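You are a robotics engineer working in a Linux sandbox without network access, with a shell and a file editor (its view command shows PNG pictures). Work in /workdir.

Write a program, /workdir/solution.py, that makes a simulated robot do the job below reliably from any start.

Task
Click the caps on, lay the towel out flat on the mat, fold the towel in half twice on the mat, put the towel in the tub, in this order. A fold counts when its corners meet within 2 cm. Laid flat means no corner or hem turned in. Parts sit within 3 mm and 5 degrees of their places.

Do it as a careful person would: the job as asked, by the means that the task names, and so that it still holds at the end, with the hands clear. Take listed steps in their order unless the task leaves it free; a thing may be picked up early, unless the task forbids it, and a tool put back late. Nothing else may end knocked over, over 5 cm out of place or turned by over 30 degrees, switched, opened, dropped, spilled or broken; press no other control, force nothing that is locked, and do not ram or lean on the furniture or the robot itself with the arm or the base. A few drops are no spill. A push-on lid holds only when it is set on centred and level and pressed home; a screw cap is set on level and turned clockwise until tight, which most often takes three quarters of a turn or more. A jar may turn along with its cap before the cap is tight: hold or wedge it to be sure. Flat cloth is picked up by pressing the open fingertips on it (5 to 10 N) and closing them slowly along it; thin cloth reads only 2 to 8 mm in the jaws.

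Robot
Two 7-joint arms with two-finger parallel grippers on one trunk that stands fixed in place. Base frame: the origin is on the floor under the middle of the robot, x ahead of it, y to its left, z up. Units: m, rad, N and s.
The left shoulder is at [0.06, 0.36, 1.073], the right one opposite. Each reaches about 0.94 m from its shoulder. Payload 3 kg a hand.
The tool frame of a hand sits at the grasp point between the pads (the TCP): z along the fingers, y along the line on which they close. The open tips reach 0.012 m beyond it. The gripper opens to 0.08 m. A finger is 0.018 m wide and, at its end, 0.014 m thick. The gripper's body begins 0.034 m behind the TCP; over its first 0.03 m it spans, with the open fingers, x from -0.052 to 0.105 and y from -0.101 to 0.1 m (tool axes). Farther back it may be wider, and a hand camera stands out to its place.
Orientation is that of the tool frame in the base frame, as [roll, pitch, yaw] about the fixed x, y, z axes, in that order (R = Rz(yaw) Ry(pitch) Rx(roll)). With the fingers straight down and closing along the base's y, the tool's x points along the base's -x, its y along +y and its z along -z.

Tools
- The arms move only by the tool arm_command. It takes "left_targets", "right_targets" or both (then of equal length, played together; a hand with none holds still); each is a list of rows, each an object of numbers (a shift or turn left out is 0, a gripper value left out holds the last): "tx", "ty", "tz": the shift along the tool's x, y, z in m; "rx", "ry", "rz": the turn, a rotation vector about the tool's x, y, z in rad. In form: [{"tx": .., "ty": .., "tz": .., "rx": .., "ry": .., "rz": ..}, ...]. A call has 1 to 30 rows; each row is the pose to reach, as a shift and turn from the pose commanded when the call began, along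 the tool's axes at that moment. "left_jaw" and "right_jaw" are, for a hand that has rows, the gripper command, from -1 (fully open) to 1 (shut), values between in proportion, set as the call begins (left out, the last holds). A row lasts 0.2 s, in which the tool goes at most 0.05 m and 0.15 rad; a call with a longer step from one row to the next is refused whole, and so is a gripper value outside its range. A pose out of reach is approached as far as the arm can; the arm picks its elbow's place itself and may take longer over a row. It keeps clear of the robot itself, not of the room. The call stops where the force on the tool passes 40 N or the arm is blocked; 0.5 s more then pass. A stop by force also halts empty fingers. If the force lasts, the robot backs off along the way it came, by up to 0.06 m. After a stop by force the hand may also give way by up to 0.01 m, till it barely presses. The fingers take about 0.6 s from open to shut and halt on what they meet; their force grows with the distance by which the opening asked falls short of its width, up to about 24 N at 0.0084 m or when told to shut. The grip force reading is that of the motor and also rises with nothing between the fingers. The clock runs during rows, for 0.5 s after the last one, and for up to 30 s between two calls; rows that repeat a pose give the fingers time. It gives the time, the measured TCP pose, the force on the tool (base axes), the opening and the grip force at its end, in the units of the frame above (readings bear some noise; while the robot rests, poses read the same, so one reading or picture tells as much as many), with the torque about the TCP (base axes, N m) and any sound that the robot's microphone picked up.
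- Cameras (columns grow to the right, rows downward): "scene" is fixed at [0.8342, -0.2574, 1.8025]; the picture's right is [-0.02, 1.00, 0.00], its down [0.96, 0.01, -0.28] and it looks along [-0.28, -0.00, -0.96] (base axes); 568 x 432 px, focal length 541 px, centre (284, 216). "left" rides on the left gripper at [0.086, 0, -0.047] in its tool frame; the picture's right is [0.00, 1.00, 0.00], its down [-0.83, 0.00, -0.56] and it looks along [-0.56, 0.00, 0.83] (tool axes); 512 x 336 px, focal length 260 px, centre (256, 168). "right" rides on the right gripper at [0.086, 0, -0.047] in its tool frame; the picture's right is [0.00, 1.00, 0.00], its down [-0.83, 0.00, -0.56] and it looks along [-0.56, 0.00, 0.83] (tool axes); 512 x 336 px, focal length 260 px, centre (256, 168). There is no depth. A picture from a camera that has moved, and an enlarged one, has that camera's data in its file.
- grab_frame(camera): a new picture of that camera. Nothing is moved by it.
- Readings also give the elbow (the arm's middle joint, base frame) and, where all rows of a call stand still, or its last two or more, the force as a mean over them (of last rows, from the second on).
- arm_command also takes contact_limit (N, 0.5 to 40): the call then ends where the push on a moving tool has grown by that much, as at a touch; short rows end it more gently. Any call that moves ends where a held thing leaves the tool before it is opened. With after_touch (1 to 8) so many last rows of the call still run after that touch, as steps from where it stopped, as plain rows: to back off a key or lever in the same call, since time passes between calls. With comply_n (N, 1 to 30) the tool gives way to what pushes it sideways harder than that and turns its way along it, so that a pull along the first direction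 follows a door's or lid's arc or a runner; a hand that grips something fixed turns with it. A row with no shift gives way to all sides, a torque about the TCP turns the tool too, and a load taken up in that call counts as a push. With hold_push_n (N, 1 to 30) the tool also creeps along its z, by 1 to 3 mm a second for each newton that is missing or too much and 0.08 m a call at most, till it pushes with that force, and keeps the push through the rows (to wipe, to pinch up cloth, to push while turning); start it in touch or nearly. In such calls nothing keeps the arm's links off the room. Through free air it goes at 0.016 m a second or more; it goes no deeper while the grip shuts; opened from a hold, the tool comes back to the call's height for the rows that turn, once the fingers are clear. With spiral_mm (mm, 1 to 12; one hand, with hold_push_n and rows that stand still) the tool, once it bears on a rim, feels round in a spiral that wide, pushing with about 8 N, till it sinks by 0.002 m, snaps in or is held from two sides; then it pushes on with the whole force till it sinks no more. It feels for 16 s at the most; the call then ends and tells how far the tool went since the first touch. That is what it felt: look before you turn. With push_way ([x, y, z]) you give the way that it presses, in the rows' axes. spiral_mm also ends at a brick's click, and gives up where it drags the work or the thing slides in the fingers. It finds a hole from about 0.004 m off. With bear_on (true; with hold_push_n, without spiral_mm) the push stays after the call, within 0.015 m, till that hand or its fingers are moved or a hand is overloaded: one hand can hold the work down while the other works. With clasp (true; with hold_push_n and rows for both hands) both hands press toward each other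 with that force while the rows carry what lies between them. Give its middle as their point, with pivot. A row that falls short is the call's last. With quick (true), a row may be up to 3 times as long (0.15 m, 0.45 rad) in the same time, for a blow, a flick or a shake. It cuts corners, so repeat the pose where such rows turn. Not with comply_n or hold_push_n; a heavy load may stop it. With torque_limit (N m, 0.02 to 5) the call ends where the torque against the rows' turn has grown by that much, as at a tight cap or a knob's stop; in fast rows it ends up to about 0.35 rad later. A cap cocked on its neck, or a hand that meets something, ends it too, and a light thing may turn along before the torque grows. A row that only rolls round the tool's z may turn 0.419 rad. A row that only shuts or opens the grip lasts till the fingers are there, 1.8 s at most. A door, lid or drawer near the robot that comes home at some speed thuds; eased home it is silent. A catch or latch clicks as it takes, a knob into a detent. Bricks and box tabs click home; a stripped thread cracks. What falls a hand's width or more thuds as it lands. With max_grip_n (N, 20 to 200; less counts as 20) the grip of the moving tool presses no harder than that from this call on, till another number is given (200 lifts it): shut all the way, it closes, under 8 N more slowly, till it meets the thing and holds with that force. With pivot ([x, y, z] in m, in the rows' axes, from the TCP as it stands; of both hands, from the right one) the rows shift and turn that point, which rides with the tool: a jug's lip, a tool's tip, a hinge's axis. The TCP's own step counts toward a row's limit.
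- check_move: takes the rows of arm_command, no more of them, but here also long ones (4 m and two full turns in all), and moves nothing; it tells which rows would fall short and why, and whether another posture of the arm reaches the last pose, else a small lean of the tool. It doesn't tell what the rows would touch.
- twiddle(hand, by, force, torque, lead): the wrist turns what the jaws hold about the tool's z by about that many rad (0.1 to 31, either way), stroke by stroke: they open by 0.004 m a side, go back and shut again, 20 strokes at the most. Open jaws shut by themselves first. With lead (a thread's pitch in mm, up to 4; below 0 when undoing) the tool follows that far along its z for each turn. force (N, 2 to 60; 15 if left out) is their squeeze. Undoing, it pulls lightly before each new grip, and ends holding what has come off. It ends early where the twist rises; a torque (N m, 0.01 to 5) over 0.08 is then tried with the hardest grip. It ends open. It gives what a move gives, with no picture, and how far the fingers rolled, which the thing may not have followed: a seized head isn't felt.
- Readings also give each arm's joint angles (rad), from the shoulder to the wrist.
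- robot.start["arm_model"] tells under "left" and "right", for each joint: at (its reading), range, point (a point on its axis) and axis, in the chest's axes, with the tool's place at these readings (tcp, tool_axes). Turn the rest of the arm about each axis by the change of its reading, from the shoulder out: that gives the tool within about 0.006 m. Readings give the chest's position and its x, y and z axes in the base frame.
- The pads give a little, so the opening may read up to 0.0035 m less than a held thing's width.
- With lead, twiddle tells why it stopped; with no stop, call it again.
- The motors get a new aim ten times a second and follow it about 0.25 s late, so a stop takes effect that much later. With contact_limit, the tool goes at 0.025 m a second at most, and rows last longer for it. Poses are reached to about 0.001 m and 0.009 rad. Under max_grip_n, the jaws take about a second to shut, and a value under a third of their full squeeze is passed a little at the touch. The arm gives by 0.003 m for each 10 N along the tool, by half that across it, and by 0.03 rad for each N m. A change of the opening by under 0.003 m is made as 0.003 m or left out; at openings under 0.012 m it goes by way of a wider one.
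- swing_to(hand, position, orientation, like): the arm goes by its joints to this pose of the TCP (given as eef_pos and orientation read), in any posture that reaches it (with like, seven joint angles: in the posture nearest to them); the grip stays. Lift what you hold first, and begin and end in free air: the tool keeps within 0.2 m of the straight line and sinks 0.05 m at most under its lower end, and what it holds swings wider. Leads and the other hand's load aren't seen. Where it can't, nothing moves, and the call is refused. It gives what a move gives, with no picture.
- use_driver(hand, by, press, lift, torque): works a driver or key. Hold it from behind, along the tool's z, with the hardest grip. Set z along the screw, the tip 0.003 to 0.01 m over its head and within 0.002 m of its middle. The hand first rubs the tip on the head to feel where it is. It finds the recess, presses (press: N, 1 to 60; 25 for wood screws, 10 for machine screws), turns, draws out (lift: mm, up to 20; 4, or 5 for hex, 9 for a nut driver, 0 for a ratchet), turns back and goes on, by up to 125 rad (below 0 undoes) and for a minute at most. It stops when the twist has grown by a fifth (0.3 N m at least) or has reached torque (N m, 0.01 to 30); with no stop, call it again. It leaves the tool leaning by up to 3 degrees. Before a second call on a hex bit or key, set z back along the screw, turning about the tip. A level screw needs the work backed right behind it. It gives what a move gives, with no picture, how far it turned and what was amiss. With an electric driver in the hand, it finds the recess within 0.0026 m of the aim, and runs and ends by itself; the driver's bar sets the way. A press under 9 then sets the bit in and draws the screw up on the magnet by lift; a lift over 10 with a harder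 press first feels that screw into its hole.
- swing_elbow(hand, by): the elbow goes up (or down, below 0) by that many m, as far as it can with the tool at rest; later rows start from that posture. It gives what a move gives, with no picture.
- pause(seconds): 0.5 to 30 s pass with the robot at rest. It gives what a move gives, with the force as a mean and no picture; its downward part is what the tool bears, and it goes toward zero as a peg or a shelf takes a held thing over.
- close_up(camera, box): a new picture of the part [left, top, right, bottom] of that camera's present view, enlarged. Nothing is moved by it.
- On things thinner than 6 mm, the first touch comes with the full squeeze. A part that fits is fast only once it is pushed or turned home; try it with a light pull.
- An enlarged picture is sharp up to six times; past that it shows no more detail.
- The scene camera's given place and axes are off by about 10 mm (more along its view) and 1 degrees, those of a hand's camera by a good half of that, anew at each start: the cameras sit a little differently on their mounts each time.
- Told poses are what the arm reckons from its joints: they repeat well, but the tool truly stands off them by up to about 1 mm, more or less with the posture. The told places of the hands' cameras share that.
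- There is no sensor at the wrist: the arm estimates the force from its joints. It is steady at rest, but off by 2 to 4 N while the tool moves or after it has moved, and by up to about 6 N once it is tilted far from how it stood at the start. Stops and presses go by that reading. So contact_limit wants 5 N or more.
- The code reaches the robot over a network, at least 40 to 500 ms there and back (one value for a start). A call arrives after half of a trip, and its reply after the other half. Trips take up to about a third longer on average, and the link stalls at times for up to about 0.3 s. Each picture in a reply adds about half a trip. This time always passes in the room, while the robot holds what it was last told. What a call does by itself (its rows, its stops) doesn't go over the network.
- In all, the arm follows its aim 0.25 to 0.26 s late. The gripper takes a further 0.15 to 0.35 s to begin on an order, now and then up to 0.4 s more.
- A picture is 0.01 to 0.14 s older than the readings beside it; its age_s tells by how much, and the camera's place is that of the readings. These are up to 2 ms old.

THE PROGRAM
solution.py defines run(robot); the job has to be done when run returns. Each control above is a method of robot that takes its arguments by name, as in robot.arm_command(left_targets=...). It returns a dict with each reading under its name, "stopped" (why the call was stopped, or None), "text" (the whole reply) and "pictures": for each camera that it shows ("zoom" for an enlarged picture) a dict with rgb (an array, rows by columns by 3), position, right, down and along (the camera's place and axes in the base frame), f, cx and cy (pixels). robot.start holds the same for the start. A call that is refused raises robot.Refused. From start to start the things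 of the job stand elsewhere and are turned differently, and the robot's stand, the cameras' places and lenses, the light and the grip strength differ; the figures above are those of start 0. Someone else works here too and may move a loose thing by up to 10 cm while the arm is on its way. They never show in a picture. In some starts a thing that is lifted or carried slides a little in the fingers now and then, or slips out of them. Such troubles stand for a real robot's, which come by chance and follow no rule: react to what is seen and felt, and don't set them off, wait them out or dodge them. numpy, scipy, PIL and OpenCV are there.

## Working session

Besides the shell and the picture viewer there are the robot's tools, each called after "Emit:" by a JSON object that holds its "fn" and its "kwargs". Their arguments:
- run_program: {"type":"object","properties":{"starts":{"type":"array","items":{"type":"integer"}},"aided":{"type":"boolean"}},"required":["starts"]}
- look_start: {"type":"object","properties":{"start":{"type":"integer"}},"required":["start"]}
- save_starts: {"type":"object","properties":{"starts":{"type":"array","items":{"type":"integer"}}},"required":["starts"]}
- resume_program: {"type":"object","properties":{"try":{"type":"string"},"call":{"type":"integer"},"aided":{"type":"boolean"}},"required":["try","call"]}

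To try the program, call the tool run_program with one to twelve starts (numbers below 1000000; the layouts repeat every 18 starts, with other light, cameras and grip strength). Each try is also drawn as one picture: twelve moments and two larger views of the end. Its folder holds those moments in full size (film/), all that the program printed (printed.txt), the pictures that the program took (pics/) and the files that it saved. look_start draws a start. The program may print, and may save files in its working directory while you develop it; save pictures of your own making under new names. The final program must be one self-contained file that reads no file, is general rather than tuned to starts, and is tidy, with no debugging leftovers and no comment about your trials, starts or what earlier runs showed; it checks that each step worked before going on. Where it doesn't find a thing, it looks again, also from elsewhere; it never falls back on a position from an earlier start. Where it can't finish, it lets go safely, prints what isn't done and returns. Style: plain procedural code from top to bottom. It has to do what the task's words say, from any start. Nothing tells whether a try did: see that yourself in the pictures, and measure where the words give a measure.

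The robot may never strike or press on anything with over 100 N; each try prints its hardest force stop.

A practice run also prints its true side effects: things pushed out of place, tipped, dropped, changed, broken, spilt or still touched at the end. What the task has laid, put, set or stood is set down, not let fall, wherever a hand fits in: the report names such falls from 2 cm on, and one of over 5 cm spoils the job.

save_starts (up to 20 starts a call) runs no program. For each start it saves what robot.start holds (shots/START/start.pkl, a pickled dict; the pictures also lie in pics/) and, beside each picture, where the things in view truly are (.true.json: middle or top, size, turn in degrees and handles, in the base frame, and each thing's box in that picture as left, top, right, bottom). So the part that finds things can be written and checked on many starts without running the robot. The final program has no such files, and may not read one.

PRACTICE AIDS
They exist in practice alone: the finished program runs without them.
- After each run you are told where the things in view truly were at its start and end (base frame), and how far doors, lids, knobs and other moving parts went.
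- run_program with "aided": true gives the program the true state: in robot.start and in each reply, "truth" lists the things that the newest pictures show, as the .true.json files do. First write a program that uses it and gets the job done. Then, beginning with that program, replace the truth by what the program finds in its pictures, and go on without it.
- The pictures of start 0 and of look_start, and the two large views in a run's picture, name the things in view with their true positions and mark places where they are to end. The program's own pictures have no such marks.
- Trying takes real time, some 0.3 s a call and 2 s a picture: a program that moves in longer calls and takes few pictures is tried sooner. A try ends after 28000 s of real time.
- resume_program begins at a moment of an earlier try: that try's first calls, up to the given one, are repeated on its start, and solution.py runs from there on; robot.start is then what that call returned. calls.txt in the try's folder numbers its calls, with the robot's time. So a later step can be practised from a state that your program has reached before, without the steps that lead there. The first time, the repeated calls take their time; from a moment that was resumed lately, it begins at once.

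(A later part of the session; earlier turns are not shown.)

```bash
cd /workdir; python3 dev/brief.py runs/096_* | cut -c1-620; echo; tail -25 runs/096_start135/notes.txt | cut -c1-260; echo; grep -v "^.*POSTURE" runs/096_start128/notes.txt | cut -c1-200 | head -70
```

```text
096_start126 one@129 r2.7 aslant@144 hem@165 c.937/t0 c.992/t0 c1.01/t0 FLAT@225z2,2,2,2 o-0.5 o1.5 l2.7 r2.7 S(152,295,0.96) b0 b8 b10 l4.9 r2.3 P(150,155,0.95) FOLD215 Sl4.6 Sr9.9 T(151,152,0.95) TUB18 DONE@325
096_start128 one@131 tips@149 bared@159 one@175 None@180 one@200 tips@219 bared@229 None@235 one@257 r2.5 aslant@272 None@278 one@302 one@322 None@327 one@346 None@351 one@371 None@376 one@396 None@401 one@422 r2.2 aslant@437 None@443 one@462 None@467 cap
096_start129 one@120 one@140 tips@159 bared@169 hem@190 c.949/t14 c.983/t0 c.992/t0 c1.01/t0 FLAT@283z6,2,2,15 o-1.6 o0.1 l2.5 r2.5 S(151,298,0.97) b0 b4 b19 l4.2 r2.1 P(147,151,0.96) FOLD214 Sl5.7 Sr12.4 T(152,160,0.92) TUB24 DONE@384
096_start130 one@109 r2.3 aslant@124 hem@145 c.934/t0 c.956/t0 c.981/t0 c.982/t0 c.997/t0 FLAT@255z2,3,4,2 o-0.5 o3.4 l0.4 r0.0 l0.8 r2.3 l2.3 S(151,297,0.91) FAILED@293 one@331 tips@349 bared@359 hem@380 c.906/t0 c.975/t0 c.973/t0 c.973/t0 c.973/t0 cap
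096_start132 one@145 r2.7 aslant@160 hem@179 c.934/t0 c.966/t0 c1.01/t0 FLAT@251z7,4,2,2 o0.7 o0.1 l2.4 r2.4 S(153,298,0.96) b0 b8 b9 l3.2 r3.0 P(150,153,0.95) FOLD218 Sl2.4 Sr4.6 REGRIP19 Sl2.4 Sr4.9 REGRIP20 Sl2.4 Sr10.5 REGRIP25 Sl2.4 Sr10.5 REGRIP27 FAILED@449 one@489 r2.7 aslant@508 hem@529 c.930/t30 U29 c.898/t31 U31 cap
096_start133 one@112 one@138 r0.0 r2.4 aslant@157 None@163 one@182 tips@199 bared@209 None@215 one@235 tips@252 NOSTROKE None@258 one@277 None@282 one@302 tips@320 NOSTROKE None@326 one@351 one@371 tips@388 None@394 one@413 tips@433 NOSTROKE bared@443 None@449 one@469 None@474 one@494 None@499 cap
096_start135 REFUSED@28 REFUSED@28 REFUSED@28 REFUSED@36 REFUSED@36 REFUSED@36 REFUSED@39 REFUSED@39 REFUSED@39 REFUSED@42 REFUSED@42 REFUSED@42
096_start136 one@107 r2.6 aslant@122 hem@141 c.944/t0 c.963/t0 c1.00/t0 FLAT@205z3,4,3,2 o1.2 o-0.2 l2.4 r2.4 S(154,295,0.94) b0 b12 l4.4 r6.8 P(150,153,0.93) FOLD213 Sl5.5 Sr8.8 T(153,158,0.92) TUB17 DONE@299
096_start139 one@116 r2.5 aslant@131 hem@150 c.934/t0 c.955/t0 c.992/t0 FLAT@217z2,2,10,3 o1.7 o3.4 l2.5 r2.5 S(152,300,0.94) b0 b9 l0.0 r1.9 l3.4 P(151,153,0.94) FOLD223 Sl5.3 Sr3.1 T(151,152,0.94) TUB12 DONE@316
096_start141 REFUSED@28 one@111 one@137 r2.5 aslant@152 hem@172 c.921/t0 c.936/t0 c.975/t0 c1.00/t0 FLAT@264z2,5,2,5 o-0.2 o2.3 l2.4 r0.9 r0.1 r0.0 FAILED@291 c.970/t0 c.998/t0 c1.01/t0 FLAT@364z2,4,2,3 o-1.9 o-0.1 l2.4 r2.4 S(150,298,0.96) b0 b7 b9 l3.9 r7.0 P(146,153,0.95) FOLD215 Sl5.0 Sr10.0 T(152,154,0.92) TUB16 DONE@466
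096_start142 one@123 r6.0 aslant@138 hem@157 c.914/t0 c.955/t0 c.955/t0 c.962/t0 c.962/t0 c.962/t0 c.994/t0 c.999/t0 FLAT@351z6,4,2,2 o3.2 o2.4 l2.5 r2.7 S(152,296,0.96) b0 b8 b11 l4.7 r2.2 P(151,153,0.95) FOLD217 Sl6.5 Sr11.8 T(154,160,0.92) TUB22 DONE@452
096_start143 one@123 r2.5 aslant@138 hem@159 c.931/t0 c.955/t0 c1.02/t0 FLAT@225z5,5,2,2 o0.4 o0.4 l2.5 r2.5 S(153,299,0.95) b0 b9 l3.7 r1.9 P(150,156,0.94) FOLD214 Sl5.4 Sr3.6 T(150,153,0.95) TUB11 DONE@319

[30 45s] ODD  ['right hand out of reach, approached as far as the arm can: row 1 (row 1: joint 6, 7 at i
[31 46s] bore [0.001 0.   ]
[32 46s] ODD  ['right hand out of reach, approached as far as the arm can: row 3 (row 3: joint 6, 7 at i
[33 47s] ODD  ['right hand out of reach, approached as far as the arm can: row 3 (row 3: joint 6, 7 at i
[34 48s] ODD  ['right hand out of reach, approached as far as the arm can: row 5 (row 5: joint 6, 7 at i
[35 50s] ODD  ['right hand out of reach, approached as far as the arm can: row 1 (row 1: joint 6, 7 at i
[35 50s] tight way -0.1845
[36 50s] ODD  ['right hand out of reach, approached as far as the arm can: row 1 (row 1: joint 6, 7 at i
[36 52s] REFUSED 0
[36 52s] REFUSED 0.04
[36 52s] REFUSED 0.08
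[37 52s] ODD  ['right hand out of reach, approached as far as the arm can: row 1 (row 1: joint 6, 7 at i
[38 53s] tight way -0.1195
[39 53s] ODD  ['right hand out of reach, approached as far as the arm can: row 1 (row 1: joint 6, 7 at i
[39 54s] REFUSED 0
[39 54s] REFUSED 0.04
[39 54s] REFUSED 0.08
[40 54s] ODD  ['right hand out of reach, approached as far as the arm can: row 1 (row 1: joint 6, 7 at i
[41 55s] tight way -0.101
[42 55s] ODD  ['right hand out of reach, approached as far as the arm can: row 1 (row 1: joint 6, 7 at i
[42 56s] REFUSED 0
[42 56s] REFUSED 0.04
[42 56s] REFUSED 0.08
[43 56s] ODD  ['right hand out of reach, approached as far as the arm can: row 1 (row 1: joint 6, 7 at i
[44 57s] UNFINISHED the manifold was not found

[17 27s] calibrated
[21 31s] survey 4 ((0.346,-0.492),(0.598,-0.403),(0.464,-0.46),(0.517,-0.494)) 0 F
[21 31s] plan <xy=[ 0.598 -0.403] z=0.757 shy=0 lean=0 yaw=-0.4 tuck=0 merit=0.0118> <xy=[ 0.486 -0.407] z=0.7925 shy=0 lean=0 yaw=-0.775 tuck=0 merit=0.01161>
[24 38s] seen ([ 0.    -0.001])
[26 44s] took r z5.0 F2.5 gap19.0 
[30 48s] bore [ 0.    -0.001]
[31 53s] touch 0 r z41.4 F2.2 gap19.0 STOP
[32 56s] pressed {} 1 r z40.1 F24.9 gap19.0 
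[38 62s] survey 3 ((0.346,-0.492),(0.464,-0.46),(0.516,-0.494)) 1 F
[38 62s] plan <xy=[ 0.346 -0.492] z=0.757 shy=0 lean=0.2 yaw=-1.275 tuck=0 merit=0.01056> <xy=[ 0.478 -0.371] z=0.7925 shy=0 lean=0.2 yaw=-0.775 tuck=0 merit=0.01081>
[41 69s] seen ([ 0.001 -0.001])
[43 75s] took r z5.7 F3.6 gap19.0 
[47 80s] bore [ 0.001 -0.001]
[48 85s] touch 1 r z42.7 F2.5 gap19.0 STOP
[49 88s] pressed {} 2 r z41.1 F24.7 gap19.0 
[55 95s] survey 2 ((0.463,-0.461),(0.517,-0.494)) 2 F
[55 95s] plan <xy=[ 0.517 -0.494] z=0.757 shy=0 lean=0.2 yaw=-1.775 tuck=0 merit=0.01031> <xy=[ 0.468 -0.334] z=0.7925 shy=0 lean=0.2 yaw=-0.775 tuck=0 merit=0.01081>
[58 103s] seen ([-0.001 -0.001])
[60 108s] took r z6.1 F1.7 gap18.9 
[64 113s] bore [ 0.002 -0.001]
[65 116s] touch 2 r z53.2 F1.3 gap18.9 STOP
[66 116s] ODD row 10 (right hand): it sank and bears again, or is held from tw 
[66 120s] pressed {'spiral_mm': 4} 3 r z41.9 F1.0 gap18.9 STOP
[72 126s] survey 1 ((0.464,-0.46)) 3 F
[72 126s] plan <xy=[ 0.464 -0.46 ] z=0.757 shy=0 lean=0.2 yaw=-2.275 tuck=0.1 merit=0.007278> <xy=[ 0.458 -0.298] z=0.7925 shy=0 lean=0.2 yaw=-0.775 tuck=0 merit=0.01081>
[75 133s] seen ([-0.001 -0.001])
[77 139s] took r z6.3 F2.1 gap18.9 
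[82 145s] bore None
[86 151s] survey 1 () 3 T
[95 166s] survey 1 ((0.6,-0.133)) 3 F
[95 166s] plan <xy=[ 0.6   -0.133] z=0.757 shy=0 lean=0 yaw=-0.025 tuck=0 merit=0.01199> <xy=[ 0.477 -0.24 ] z=0.7925 shy=0 lean=0 yaw=-1.025 tuck=0 merit=0.01149>
[98 171s] seen ([ 0.002 -0.001])
[100 177s] took r z4.8 F2.0 gap18.9 
[104 181s] bore [ 0.001 -0.002]
[105 185s] touch 3 r z50.9 F1.0 gap18.9 STOP
[106 185s] ODD row 10 (right hand): it sank and bears again, or is held from tw 
[106 190s] pressed {'spiral_mm': 4} 4 r z41.4 F2.4 gap18.9 STOP
[112 197s] survey 0 () 4 F
[112 197s] CAPS 4
[113 197s] tub [-0.1   0.32] 0.007211 ([-0.1    0.324])
[120 208s] SEEN 0.271 [198. 178. 122. 153.] [ 0. 12. 42.  0.] bow 26.9 off 515
[127 226s] pinch X [2. 0.] 0 lean0.0 l z0.5 F1.0 gap4.6 
[131 239s] did one
[134 243s] tail 0.3706 0.235 0.4161 0
[134 243s] pair (0,1) None
[134 243s] pair (10,1) ((3.653,1.241),0,<x=(-0.1,0.14) y=0.08 lean=0 turned=F back=0 length=0.235 slack=0>)
[142 264s] pinch X [0. 0.] 0 lean0.0 r z1.1 F3.1 gap2.0 
[145 270s] hang 0.407
[145 270s] lay 0.001 <x=(-0.12,0.11) y=0.07 lean=0 turned=F back=0 length=0.235 slack=0>
[149 280s] did tips
[153 288s] tail 0.389 0.3422 0.4459 1
[158 300s] stroke r y0.7 l0.0 g0 s65 F[-2. -1.  6.]
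[159 301s] did bared
[161 302s] ODD ft hand): the held thing left the tool; the commanded pose is no 
[163 306s] SEEN 0.192 [178. 143. 106. 106.] [ 0.  0.  0. 26.] bow 17.3 off 146
[172 326s] pinch X [ 5. -4.] 0 lean0.0 l z3.9 F1.0 gap2.9 
[175 338s] did one
[178 341s] tail 0.2377 0.6558 0.2848 0
[180 344s] did None
[188 357s] SEEN 0.298 [258. 244. 123. 127.] [39. 27.  0. 54.] bow 42.1 off 386
[196 380s] pinch X [-1. -1.] 0 lean0.0 l z1.8 F0.3 gap2.9 
[200 394s] did one
[203 398s] tail 0.3869 0.0009755 0.378 0
[203 398s] pair (20,1) ((4.254,-2.194),0,<x=(-0.1,0.14) y=0.08 lean=0 turned=F back=0 length=0.235 slack=0>)
[211 420s] pinch X [2. 0.] 0 lean0.2 r z3.5 F4.2 gap6.8 
[215 428s] hang 0.406
[215 428s] lay 0.001 <x=(-0.12,0.11) y=0.07 lean=0 turned=F back=0 length=0.235 slack=0>
[219 437s] did tips
[223 446s] tail 0.3938 0.02859 0.3768 1
[228 457s] stroke r y0.3 l0.0 g0 s65 F[-2. -2.  7.]
```

```bash
cd /workdir && cat src/b_caps.py
```

```text
# ---------------------------------------------------------------- finding caps and ports

CAP_RADIUS = 0.010
CAP_HEIGHT = 0.017
PORT_TOP = 0.7875
CAP_HOLD = 0.757                # height of the TCP at a cap on the table
CAP_SEATED = 0.7925             # and with that cap home on its port
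LEANS = (0.0, 0.2, -0.2, 0.35, -0.35, 0.5)
PORT_PLACES = 0.038 * np.array([-1.5, -0.5, 0.5, 1.5])
MANIFOLD = np.array([[-0.075, 0.075, -0.02, 0.02, 0.77],
                     *([place - 0.01, place + 0.01, -0.01, 0.01, 0.793] for place in PORT_PLACES)])


def yellow(view):
    """Where a picture shows the yellow of the caps or the brass of the ports."""
    r, g, b = channels(view)
    return (np.minimum(r, g) - b > 0.22 * np.maximum(r, g) + 4) & (g > 0.68 * r) & (g < 1.1 * r)


def disc_mean(image, radius, inner=0.0):
    """The mean of an image over a disc or ring (in cells) round each point."""
    span = np.arange(-int(radius), int(radius) + 1)
    distance = np.hypot(*np.meshgrid(span, span))
    kernel = np.float32((distance <= radius) & (distance >= inner))
    return cv2.filter2D(np.float32(image), -1, kernel / kernel.sum(), borderType=cv2.BORDER_CONSTANT)


def cylinder_mask(view, xy, low, high, radius):
    """The pixels that an upright cylinder covers."""
    rim = xy + radius * toward(np.linspace(0, 2 * np.pi, 16, endpoint=False)).T
    pixels = project(view, np.vstack([np.c_[rim, [z] * 16] for z in (low, high)]))
    mask = np.zeros(view.rgb.shape[:2], np.uint8)
    return cv2.fillConvexPoly(mask, cv2.convexHull(np.int32(np.clip(pixels, -1e4, 1e4) * 8)), 1, shift=3) > 0


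def find_bore(view, near, within=0.004):
    """The middle of an open port's dark bore near a point, or None."""
    cell, half = 0.00025, within + 0.008
    corner = near - half
    r, g, _ = channels(view)
    light = from_above(view, r + g, corner, (2 * half,) * 2, PORT_TOP, cell)
    core, rim = disc_mean(light, 0.002 / cell), disc_mean(light, 0.0062 / cell, 0.0046 / cell)
    offsets = np.stack(np.indices(light.shape), -1) * cell - half
    darkness = np.where(np.linalg.norm(offsets, axis=-1) < within, core / (rim + 1), 9)
    best = np.unravel_index(darkness.argmin(), light.shape)
    if darkness[best] > 0.6 or core[best] == 0:
        return None
    middle = offsets[best]
    for _ in range(3):
        bore = (np.linalg.norm(offsets - middle, axis=-1) < 0.0046) & (light < 0.7 * core[best] + 0.3 * rim[best])
        if not bore.any():
            return None
        middle = offsets[bore].mean(0)
    return near + middle


def row_of_ports(spots):
    """The places of four evenly spaced ports that lie nearest to four spots."""
    return np.mean(spots, 0) + np.outer(PORT_PLACES, unit(PORT_PLACES @ spots))


def find_ports(view):
    """Find the manifold as an evenly spaced row of four yellow spots; tells which ports are open."""
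    cell, corner = 0.001, W.mat + [-0.3, -0.42]
    spots = from_above(view, np.float32(yellow(view)), corner, (0.56, 0.5), PORT_TOP - 0.008, cell)
    score = cv2.GaussianBlur(disc_mean(spots, 9) - disc_mean(spots, 20, 14), (0, 0), 2)
    peaks = corner + cell * np.argwhere((score == cv2.dilate(score, np.ones((21, 21)))) & (score > 0.15))
    best, least = None, 0.006
    for a, b in itertools.combinations(peaks, 2):
        spots = peaks[np.linalg.norm(row_of_ports([a, a, b, b])[:, None] - peaks, axis=-1).argmin(1)]
        misfit = np.linalg.norm(row_of_ports(spots) - spots, axis=1).max()
        if "manifold" in W.things:
            misfit += min(0.002, 0.1 * np.linalg.norm(spots.mean(0) - W.things["manifold"][0])) - 0.002
        if misfit < least and np.linalg.norm(spots[-1] - spots[0]) > 0.1:
            best, least = spots, misfit
    if best is None:
        return None
    bores = [find_bore(view, spot, 0.005) for spot in best]
    places = np.array([spot if bore is None else bore for spot, bore in zip(best, bores)])
    is_open = np.array([bore is not None for bore in bores])
    along = unit(PORT_PLACES @ places)
    middle = np.average(places - np.outer(PORT_PLACES, along), 0, 1 + 4 * is_open)
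    W.things["manifold"] = (middle, heading(along), MANIFOLD)
    return is_open


def ports_now():
    middle, yaw, _ = W.things["manifold"]
    return middle + np.outer(PORT_PLACES, toward(yaw))


def find_caps(view, middle, reach, cell):
    """The loose caps within reach of a point: where a cap's foot and its top would both be yellow."""
    mask = yellow(view)
    for port in ports_now():
        mask &= ~cylinder_mask(view, port, 0.768, 0.793, 0.0115)
    if has_cap():
        tcp = measured("right")[0]
        mask &= ~cylinder_mask(view, tcp[:2], tcp[2] - 0.02, tcp[2] + 0.005, 0.018)
    corner, score = middle - reach - 0.014, 0.0
    for z in (TABLE + 0.001, TABLE + CAP_HEIGHT - 0.002):
        plane = from_above(view, np.float32(mask), corner, (2 * reach + 0.028,) * 2, z, cell)
        score += disc_mean(plane, 0.0095 / cell) - 0.2 * disc_mean(plane, 0.013 / cell, 0.011 / cell)
    places = corner + cell * np.stack(np.indices(score.shape), -1)
    offsets = places - W.mat
    score[(abs(places - middle).max(-1) > reach) | (offsets[..., 0] > 0.2)
          | ((offsets[..., 0] > 0.135) & (abs(offsets[..., 1] + 0.27) < 0.06))] = 0
    caps = []
    while score.max() > 1.4:
        near = np.linalg.norm(places - places[np.unravel_index(score.argmax(), score.shape)], axis=-1)
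        caps.append(places[(near < 0.004) & (score > score.max() - 0.03)].mean(0))
        score[near < 0.017] = 0
    return caps


# ---------------------------------------------------------------- capping

def survey():
    """Look over the right part of the bench; returns the open ports and the loose caps."""
    caps, is_open = [], None
    for offset, yaw, distance, slant in (((-0.03, -0.24), 0.0, 0.34, 0.2), ((-0.03, -0.26), -1.4, 0.33, 0.4),
                                         ((0.0, -0.12), 0.3, 0.4, 0.4)):
        travel("right", looking("right", W.mat + offset, yaw, distance, slant))
        view = look("right")
        if find_ports(view) is None:
            continue
        seen = find_ports(close_look("right", np.c_[ports_now(), [PORT_TOP] * 4], 20))
        is_open = is_open if seen is None else seen
        caps += [xy for xy in find_caps(view, W.mat + [-0.05, -0.12], 0.3, 0.001)
                 if all(np.linalg.norm(xy - cap) > 0.012 for cap in caps)]
        if is_open is not None and len(caps) + has_cap() == is_open.sum():
            break
    if is_open is None:
        raise Unfinished("the manifold was not found")
    return list(ports_now()[is_open]), caps


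def has_cap():
    return 0.015 < opening("right") < 0.023


def holding(hold, above=0.0):
    """The pose of the right hand for a hold on a cap: it leans about its closing line."""
    return pose_at(hold.xy - hold.shy * toward(hold.yaw), hold.z + 0.006 * abs(hold.lean) + above,
                   hold.yaw, hold.lean * toward(hold.yaw))


def holds_at(xy, z, others, shy=0.0):
    """For each lean, the roomiest hold on a cap among others; `shy` keeps the pads back from its middle."""
    post = np.array([[-0.008, 0.008, -0.008, 0.008, TABLE + CAP_HEIGHT if z < 0.77 else 0.793]])
    things = [(other, 0.0, post) for other in others if np.linalg.norm(other - xy) > 0.01]
    if z < 0.77:
        things.append(W.things["manifold"])
    best = []
    for lean in LEANS:
        options = []
        for tuck in (0.0, 0.1, 0.2):
            holds = [SimpleNamespace(xy=xy, z=z, shy=shy, lean=lean, yaw=yaw, tuck=tuck)
                     for yaw in np.arange(-2.9, 3.0, 0.125)]
            for hold, space in zip(holds, room("right", [holding(hold) for hold in holds], 0.034, things, tuck)):
                hold.merit = min(space, 0.012) - 0.0005 * abs(hold.yaw) - 0.004 * abs(lean) - 0.007 * tuck
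            options += holds
        best.append(max(options, key=lambda hold: hold.merit))
    return best


def go_over(hold, above, gap=None):
    travel("right", holding(hold), gap, 0.825, hold.tuck, above)


def take_cap(hold):
    """Look at a cap from close by and grip it; tells whether it is in the fingers."""
    go_over(hold, 0.06, 0.034)
    seen = find_caps(close_look("right", [[*hold.xy, 0.75]], 70), hold.xy, 0.005, 0.00025)
    say('seen', [xy - hold.xy for xy in seen])
    if not seen or abs(seen[0] - hold.xy).max() > 0.0045:
        return False
    hold.xy = seen[0]
    if not move({"right": [holding(hold, 0.04), holding(hold)]}, step=0.005, contact_limit=8):
        stand(["right"], gap=0.0, max_grip_n=200)
    show('took', 'right')
    move({"right": holding(hold, 0.06)}, step=0.025, gaps=None if has_cap() else {"right": 0.034})
    return has_cap()


def let_go_of_cap():
    stand(["right"], gap=0.03)
    move({"right": raised(pose_of("right"), 0.04)})


def set_cap_down(taken, caps):
    """Stand the cap that is in the fingers on a free place of the mat."""
    spots = [W.mat + (x, y) for x in (0.0, -0.08, 0.06) for y in (-0.08, -0.03, 0.02)]
    spot = max(spots, key=lambda xy: min(0.14, *np.linalg.norm(np.array([*caps, *ports_now()]) - xy, axis=1)))
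    hold = holds_at(spot, taken.z, caps)[LEANS.index(taken.lean)]
    go_over(hold, 0.02)
    move({"right": holding(hold, -0.003)}, step=0.002, contact_limit=5)
    let_go_of_cap()


def press_down(**options):
    stand(["right"], 10, hold_push_n=26, push_way=(-measured("right")[1][2]).tolist(), **options)
    show('pressed %s %d' % (options, W.snaps), 'right')


def push_cap_on(hold):
    """Find the port's bore from close by, set the held cap on it and press until it snaps."""
    go_over(hold, 0.033)
    bore = find_bore(close_look("right", [[*hold.xy, PORT_TOP]], 45), hold.xy, 0.008)
    say('bore', None if bore is None else bore - hold.xy)
    if bore is None or not has_cap():
        return
    hold.xy, snaps = bore, W.snaps
    if move({"right": [holding(hold, 0.018), holding(hold, -0.008)]}, step=0.002, contact_limit=7):
        show('touch %d' % W.snaps, 'right')
        if pose_of("right")[2] > holding(hold, 0.006)[2]:
            press_down(spiral_mm=4)
        if W.snaps == snaps and pose_of("right")[2] < holding(hold, 0.006)[2]:
            press_down()
    if W.snaps > snaps:
        let_go_of_cap()
    else:
        move({"right": holding(hold, 0.04)}, step=0.01)


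def press_caps_home():
    """Press on every cap with shut fingertips."""
    for port in ports_now():
        hold = max(holds_at(port, 0.805, ports_now()), key=lambda hold: hold.merit)
        go_over(hold, 0.02, 0.0)
        if move({"right": holding(hold, -0.007)}, step=0.002, contact_limit=7):
            press_down()
        move({"right": holding(hold, 0.025)})


def cap_the_ports():
    taken = None
    park("left")
    for _ in range(16):
        ports, caps = survey()
        say('survey', len(ports), np.array(caps).round(3).tolist(), W.snaps, has_cap())
        if has_cap():
            set_cap_down(taken, caps)
            continue
        if not ports or not caps:
            break
        sets = holds_at(min(ports, key=lambda xy: xy[1]), CAP_SEATED, ports_now())
        enough = min(0.003, max(hold.merit for hold in sets) - 0.002)
        pairs = [pair for cap in caps for pair in zip(holds_at(cap, CAP_HOLD, caps), sets)]
        taken, seat = max(pairs, key=lambda pair: min(pair[0].merit, pair[1].merit) + 0.1 * pair[0].merit)
        hemmed_in = [cap for cap in caps if abs(cap - W.mat).max() > 0.13]
        if not hemmed_in or (taken.merit > 0.002 and seat.merit > enough):
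            say('plan', taken, seat)
            if take_cap(taken):
                push_cap_on(seat)
        else:
            taken = max((hold for cap in hemmed_in for shy in (0.0, 0.004)
                         for hold in holds_at(cap, CAP_HOLD + 0.004, caps, shy)), key=lambda hold: hold.merit)
            say('aside', taken)
            if take_cap(taken):
                set_cap_down(taken, caps)
    if ports:
        raise Unfinished(f"{len(ports)} of the ports have no cap")
    if W.snaps < len(PORT_PLACES):
        press_caps_home()
```

```bash
cd /workdir; head -60 runs/096_start135/notes.txt; grep -n "def swing" -A45 src/a_base.py
```

```text
[17 23s] calibrated
[21 27s] survey 4 ((0.418,-0.428),(0.571,-0.432),(0.47,-0.557),(0.372,-0.393)) 0 F
[21 27s] plan <xy=[ 0.418 -0.428] z=0.757 shy=0 lean=0.35 yaw=0.475 tuck=0 merit=0.01036> <xy=[ 0.53  -0.546] z=0.7925 shy=0 lean=0.35 yaw=-1.9 tuck=0.1 merit=0.00697>
[24 36s] seen ([0.001 0.001])
[26 40s] took r z8.1 F3.6 gap18.8 
[28 43s] REFUSED 0
[28 43s] REFUSED 0.04
[28 43s] REFUSED 0.08
[29 43s] ODD  ['right hand out of reach, approached as far as the arm can: row 6 (row 6: joint 6, 7 at i
[30 45s] ODD  ['right hand out of reach, approached as far as the arm can: row 1 (row 1: joint 6, 7 at i
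[31 46s] bore [0.001 0.   ]
[32 46s] ODD  ['right hand out of reach, approached as far as the arm can: row 3 (row 3: joint 6, 7 at i
[33 47s] ODD  ['right hand out of reach, approached as far as the arm can: row 3 (row 3: joint 6, 7 at i
[34 48s] ODD  ['right hand out of reach, approached as far as the arm can: row 5 (row 5: joint 6, 7 at i
[35 50s] ODD  ['right hand out of reach, approached as far as the arm can: row 1 (row 1: joint 6, 7 at i
[35 50s] tight way -0.1845
[36 50s] ODD  ['right hand out of reach, approached as far as the arm can: row 1 (row 1: joint 6, 7 at i
[36 52s] REFUSED 0
[36 52s] REFUSED 0.04
[36 52s] REFUSED 0.08
[37 52s] ODD  ['right hand out of reach, approached as far as the arm can: row 1 (row 1: joint 6, 7 at i
[38 53s] tight way -0.1195
[39 53s] ODD  ['right hand out of reach, approached as far as the arm can: row 1 (row 1: joint 6, 7 at i
[39 54s] REFUSED 0
[39 54s] REFUSED 0.04
[39 54s] REFUSED 0.08
[40 54s] ODD  ['right hand out of reach, approached as far as the arm can: row 1 (row 1: joint 6, 7 at i
[41 55s] tight way -0.101
[42 55s] ODD  ['right hand out of reach, approached as far as the arm can: row 1 (row 1: joint 6, 7 at i
[42 56s] REFUSED 0
[42 56s] REFUSED 0.04
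[42 56s] REFUSED 0.08
[43 56s] ODD  ['right hand out of reach, approached as far as the arm can: row 1 (row 1: joint 6, 7 at i
[44 57s] UNFINISHED the manifold was not found
302:def swing(side, pose, joints):
303-    """Take a hand to a pose by its joints, so that the arm ends in a known posture; if need be, from further out."""
304-    for out in (0.0, 0.04, 0.08):
305-        aim = within_reach(side, pose + pose_at((out, 0.0), 0.0)) if out else pose
306-        angles = Rotation.from_matrix(axes_of(aim)).as_euler("xyz")
307-        try:
308-            call("swing_to", hand=side, position=aim[:3].tolist(), orientation=angles.tolist(), like=joints.tolist())
309-        except W.robot.Refused:
310-            say('REFUSED', out)
311-            continue
312-        if not out:
313-            return
314-        break
315-    move({side: pose})
316-
317-
318-def travel(side, goal, gap=None, height=0.90, tuck=0.0, above=0.0):
319-    """Take a hand to a pose, or to a point `above` it, by a way that is clear of the room and the other arm."""
320-    here, hover, ways = pose_of(side), raised(goal, above), []
321-    arrived = followed(side, posture(side, goal, tuck)[0][0], goal, hover)[0][-1]
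322-    for lift, inset in ((0, 0), (0, 0.05), (0.03, 0.05), (0.03, 0.1), (0.08, 0.1), (0.15, 0.15)):
323-        ends, legs, short = [], [], 0.0
324-        for pose, joints in ((here, joints_of(side)), (hover, arrived)):
325-            end = pose.copy()
326-            if end[2] < height + lift + 0.03 * bool(inset):
327-                end[:3] = *(end[:2] + inset * unit(W.mat + [-0.05, 0] - end[:2])), max(end[2], height + lift)
328-                end = within_reach(side, end)
329-            leg, miss = followed(side, joints, pose, end)
330-            ends, legs, short = ends + [end], legs + [leg], max(short, miss - 0.002)
331-        path = np.vstack([legs[0][1:], np.linspace(legs[0][-1], legs[1][-1], 16), legs[1][:0:-1]])
332-        crossing = slice(len(legs[0]), len(legs[0]) + 14)
333-        space = min(clearance(side, path[crossing], 0.06).min(), clearance(side, path).min() + 0.012, 0.012,
334-                    room_between({side: path, OTHER[side]: joints_of(OTHER[side])}).min() + 0.02) - 3 * short
335-        ways.append((space, ends, legs[1][-1]))
336-        if space == 0.012:
337-            break
338-    space, ends, joints = max(ways, key=lambda way: way[0])
339-    if space < 0.008: say('tight way', space)
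340-    if np.linalg.norm(ends[0] - here) > 0.005:
341-        move({side: ends[0]})
342-    swing(side, ends[1], joints)
343-    if gap is not None or np.linalg.norm(ends[1] - hover) > 0.001:
344-        move({side: hover}, gaps=None if gap is None else {side: gap})
345-
346-
347-def parking(side):
```

```bash
cd /workdir; cat src/a_base.py | sed -n 1,260p
```

```text
"""Click the port caps on, lay the towel flat on the mat, fold it twice and put it in the tub.

A hand's pose is [x, y, z, yaw, lean_x, lean_y]: the TCP, the turn about the vertical (0: closing
along y, camera on the robot's side) and how far the fingers lean toward +x and +y (rad).
"""
import itertools
from types import SimpleNamespace

import cv2
import numpy as np
from scipy.optimize import least_squares
from scipy.spatial.transform import Rotation

TABLE = 0.74
MAT_TOP = 0.741
MAT_SIDE = 0.36
TIP = 0.012                     # the fingertips reach this far beyond the TCP
SIDES = ("left", "right")
OTHER = {"left": "right", "right": "left"}
INWARD = {"left": -1, "right": 1}
CHEST = np.array([0.0, 0.0, 1.073])
SHOULDER = {side: CHEST + [0.06, -0.36 * INWARD[side], 0.0] for side in SIDES}
FINGERS_DOWN = np.diag([-1.0, 1.0, -1.0])

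# The bench around the mat's middle, as boxes (x from, x to, y from, y to, top).
BENCH = np.array([
    [-2.0, 2.0, -1.0, -0.395, 3.0],         # wall
    [-0.35, 1.0, 0.555, 1.5, 0.88],         # side counter
    [-0.15, 0.6, 0.585, 1.5, 0.96],         # things on the counter
    [0.05, 0.6, 0.61, 1.5, 1.22],           # press
    [0.33, 0.7, -0.21, 0.21, 1.01],         # leaflet
    [0.22, 0.27, -0.165, -0.115, 0.815],    # filter bell
    [0.22, 0.29, -0.09, 0.06, 0.78],        # filter base
    [0.245, 0.265, -0.025, -0.005, 0.867],  # its stem
    [0.22, 0.25, 0.085, 0.115, 0.79],       # new screen
    [0.235, 0.265, 0.145, 0.175, 0.79],     # burnt screen
    [0.26, 0.30, 0.20, 0.24, 0.751],        # screen retainer
    [0.135, 0.225, -0.33, -0.21, 0.77],     # scrap tray
])

W = SimpleNamespace()           # the robot, its last readings and what has been found so far


class Unfinished(Exception):
    """A step could not be done."""


# ---------------------------------------------------------------- geometry

def unit(v):
    v = np.asarray(v, float)
    return v / max(np.linalg.norm(v), 1e-9)


def heading(v):
    return float(np.arctan2(v[1], v[0]))


def toward(angle):
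    return np.array([np.cos(angle), np.sin(angle)])


def left_of(v):
    return np.array([-v[1], v[0]])


def wrap(angle, period=2 * np.pi):
    return (angle + period / 2) % period - period / 2


def pose_at(xy, z, yaw=0.0, lean=(0.0, 0.0)):
    return np.array([xy[0], xy[1], z, yaw, lean[0], lean[1]], float)


def raised(pose, by):
    return pose + [0, 0, by, 0, 0, 0]


def axes_of(pose):
    """The tool's axes at a pose, or at each of several."""
    pose = np.asarray(pose)
    lean = Rotation.from_rotvec(pose[..., [5, 4, 3]] * [1, -1, 0])
    return (lean * Rotation.from_rotvec(pose[..., 3:4] * [0, 0, 1])).as_matrix() @ FINGERS_DOWN


# ---------------------------------------------------------------- room for the arms

def arm_frames(side, joints):
    """For rows of joint angles: a point on each joint's axis, the axes, the TCP and the tool's axes."""
    model = W.robot.start["arm_model"][side]
    turn, shift = np.tile(np.eye(3), (len(joints), 1, 1)), np.tile(CHEST, (len(joints), 1))
    points, axes = [], []
    for angle, point, axis in zip((joints - model["at"]).T, model["point"], model["axis"]):
        points.append(turn @ point + shift)
        axes.append(turn @ axis)
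        cross = np.cross(np.eye(3), axis)
        angle = angle[:, None, None]
        turn = turn @ (np.eye(3) + np.sin(angle) * cross + (1 - np.cos(angle)) * (cross @ cross))
        shift = points[-1] - turn @ point
    return (np.stack(points, 1), np.stack(axes, 1), turn @ model["tcp"] + shift,
            turn @ np.transpose(model["tool_axes"]))


def posture(side, poses, tuck=0.0):
    """Joint angles for poses, with the elbow up and `tuck` m inward, and how far each falls short."""
    poses = np.atleast_2d(poses)
    wanted, limits = axes_of(poses), np.array(W.robot.start["arm_model"][side]["range"])
    out = poses[:, :2] - 0.207 * wanted[:, :2, 2] - SHOULDER[side][:2]
    bearing = np.arctan2(out[:, 1], out[:, 0])
    inward = INWARD[side] * np.c_[-np.sin(bearing), np.cos(bearing), 0 * bearing]
    joints = np.tile([8 * tuck, 0.4, -8 * tuck, 2.0, 0.0, 0.8, 0.0], (len(poses), 1))
    joints[:, 0] += INWARD[side] * bearing
    joints[:, 6] += INWARD[side] * (bearing - poses[:, 3])
    easy = np.diag([0, 0, 0.002, 0, 0.004, 0, 0])
    for _ in range(16):
        points, axes, tcp, tool = arm_frames(side, joints)
        miss = np.c_[poses[:, :3] - tcp, 0.15 * np.cross(tool, wanted, axis=1).sum(2)]
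        elbow = np.cross(axes, points[:, 3:4] - points) @ inward[..., None] * (np.arange(7) < 3)[:, None]
        slopes = np.concatenate([np.cross(axes, tcp[:, None] - points), 0.3 * axes, 0.06 * elbow,
                                 np.broadcast_to(easy, (len(poses), 7, 7))], 2)
        errors = np.c_[miss, 0.06 * (tuck - ((points[:, 3] - SHOULDER[side]) * inward).sum(1)), -joints @ easy]
        normal = slopes @ slopes.transpose(0, 2, 1) + 2e-5 * np.eye(7)
        change = np.linalg.solve(normal, slopes @ errors[..., None])[..., 0]
        joints = joints + change / np.maximum(1, abs(change).max(1, keepdims=True) / 0.4)
        joints = np.clip(joints, limits[:, 0] + [0.1, 0.1, 0.1, 0.55, 0.1, 0.1, 0.1], limits[:, 1] - 0.06)
    return joints, np.linalg.norm(miss, axis=1)


def followed(side, joints, start, end):
    """The postures that the arm passes on a straight way, and how far it falls short at the end."""
    limits = np.array(W.robot.start["arm_model"][side]["range"])
    steps = 2 + int(np.linalg.norm(end[:3] - start[:3]) / 0.02 + np.linalg.norm(end[3:] - start[3:]) / 0.1)
    poses, path = np.linspace(start, end, steps), []
    for position, wanted in zip(poses[:, :3], axes_of(poses)):
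        for _ in range(3):
            points, axes, tcp, tool = (part[0] for part in arm_frames(side, joints[None]))
            miss = np.r_[position - tcp, 0.5 * np.cross(tool, wanted, axis=0).sum(1)]
            free = (joints > limits[:, 0]) & (joints < limits[:, 1])
            slopes = np.c_[np.cross(axes, tcp - points), axes] * np.where(free, 1, 0.1)[:, None]
            change = slopes @ np.linalg.solve(slopes.T @ slopes + 1e-4 * np.eye(6), miss)
            joints = np.clip(joints + change * np.where(free, 1, 0.1), limits[:, 0], limits[:, 1])
        path.append(joints)
    return np.array(path), float(np.linalg.norm(miss * [1, 1, 1, 0.2, 0.2, 0.2]))


def hand_balls(gap):
    """Balls (x, y, z, radius) in tool axes that cover the hand; the last six are the fingers."""
    balls = [(x, y, z, 0.008) for x in (-0.018, 0.018) for y in np.linspace(-0.093, 0.093, 11)
             for z in (-0.042, -0.09)]
    balls += [(-0.044, y, z, 0.008) for y in (-0.01, 0.01) for z in (-0.046, -0.07)]
    balls += [(0.09, 0, -0.054, 0.02), (0.055, 0, -0.068, 0.012), (0, 0, -0.13, 0.048)]
    balls += [(0, way * (gap / 2 + out), z, 0.009) for way in (-1, 1)
              for out, z in ((0.006, 0.002), (0.008, -0.012), (0.016, -0.027))]
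    return np.array(balls)


def arm_balls(side, joints, gap):
    """For rows of joint angles, the centres and radii of balls that cover the links and the hand."""
    points, axes, tcp, tool = arm_frames(side, joints)
    elbow, wrist, forearm, along = points[:, 3], points[:, 5], INWARD[side] * axes[:, 4], tool[..., 2]
    across = -INWARD[side] * np.cross(along, tcp - wrist) / 0.088
    links = [(tcp - 0.207 * along, 0.05), (tcp - 0.257 * along, 0.048), (wrist, 0.06),
             (wrist + 0.075 * across, 0.055), (wrist - 0.12 * forearm + 0.07 * across, 0.04),
             (wrist - 0.24 * forearm, 0.065), (elbow + 0.065 * axes[:, 3], 0.065),
             (elbow - 0.065 * axes[:, 3], 0.065)]
    hand = hand_balls(gap)
    centres = np.concatenate([np.stack([centre for centre, _ in links], 1),
                              tcp[:, None] + hand[:, :3] @ tool.transpose(0, 2, 1)], 1)
    return centres, np.r_[[radius + 0.01 for _, radius in links], hand[:, 3]]


def box_gap(centres, radii, boxes):
    """For each set of balls, the least distance to boxes that stand up from the floor."""
    p = centres[..., None, :]
    d = np.stack([np.maximum(boxes[:, 0] - p[..., 0], p[..., 0] - boxes[:, 1]),
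                  np.maximum(boxes[:, 2] - p[..., 1], p[..., 1] - boxes[:, 3]),
                  p[..., 2] - boxes[:, 4]], -1)
    outside = np.linalg.norm(np.maximum(d, 0), axis=-1) + np.minimum(d.max(-1), 0)
    return (outside - radii[:, None]).min((-1, -2))


def clearance(side, joints, gap=0.0, things=None):
    """For rows of joint angles, the arm's least distance from the bench and the things on it."""
    centres, radii = arm_balls(side, joints, gap)
    gaps = [box_gap(centres - [*W.mat, 0], radii, BENCH), (centres[..., 2] - radii)[:, :-6].min(1) - TABLE + 0.004]
    for middle, yaw, boxes in W.things.values() if things is None else things:
        turn = Rotation.from_rotvec([0, 0, yaw]).as_matrix()
        gaps.append(box_gap((centres - [*middle, 0]) @ turn, radii, boxes))
    return np.min(gaps, 0)


def room(side, poses, gap=0.0, things=None, tuck=0.0):
    """The clearance at each pose; below zero also where the pose is out of reach."""
    joints, miss = posture(side, poses, tuck)
    return np.where(miss < 0.001, clearance(side, joints, gap, things), -0.01 - miss)


def room_between(joints):
    """The least distance between the two arms, for rows of joint angles ({side: rows})."""
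    (a, a_radii), (b, b_radii) = (arm_balls(side, np.atleast_2d(joints[side]), 0.05) for side in SIDES)
    return (np.linalg.norm(a[:, :, None] - b[:, None], axis=-1) - a_radii[:, None] - b_radii).min((1, 2))


def way_room(ways, starts):
    """The least room that the arms have on their ways ({side: poses}) from postures ({side: joints})."""
    paths, space = {side: joints_of(side) for side in SIDES}, 0.012
    for side, way in ways.items():
        path = [starts[side][None]]
        for start, end in zip(way, way[1:]):
            leg, miss = followed(side, path[-1][-1], start, end)
            path.append(leg[np.linspace(0, len(leg) - 1, 7, dtype=int)[1:]])
            space = min(space, 0.012 - 3 * max(miss - 0.002, 0))
        paths[side] = np.vstack(path)
        space = min(space, clearance(side, paths[side], 0.03).min())
    return min(space, room_between(paths).min())


def within_reach(side, pose):
    """The pose, leaned away from the shoulder or toward it as far as is needed to reach it."""
    distance = np.linalg.norm(pose[:3] - SHOULDER[side])
    if 0.37 < distance < 0.55:
        return pose
    out = unit(pose[:2] - SHOULDER[side][:2]) * (1.2 if distance > 0.5 else -0.5)
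    leaned = pose + np.outer(np.linspace(0, 1, 25), [0, 0, 0, 0, *out])
    return leaned[np.maximum(posture(side, leaned)[1], 0.0008).argmin()]


# ---------------------------------------------------------------- motion

def call(control, **arguments):
    reply = getattr(W.robot, control)(**arguments)
    W.now.update(reply)
    W.snaps += "snap" in reply.get("heard", "")
    return reply


def measured(side):
    axes = Rotation.from_euler("xyz", W.now[side + "_orientation"]).as_matrix()
    return np.array(W.now[side + "_eef_pos"]), axes


def joints_of(side):
    return np.array(W.now[side + "_joint angles"])


def pose_of(side):
    position, axes = measured(side)
    lean = unit(axes[:2, 2]) * np.arccos(np.clip(-axes[2, 2], -1, 1))
    upright = axes_of(pose_at((0, 0), 0, 0, lean)) @ FINGERS_DOWN
    yaw = heading(-(upright.T @ axes)[:, 0])
    guess = heading(position - SHOULDER[side]) - INWARD[side] * joints_of(side)[6]
    return np.array([*position, guess + wrap(yaw - guess), *lean])


def opening(side):
    return W.now[side + "_finger_gap"]


def jaw_value(gap):
    return float(np.clip(1 - gap / 0.04, -1, 1))
```

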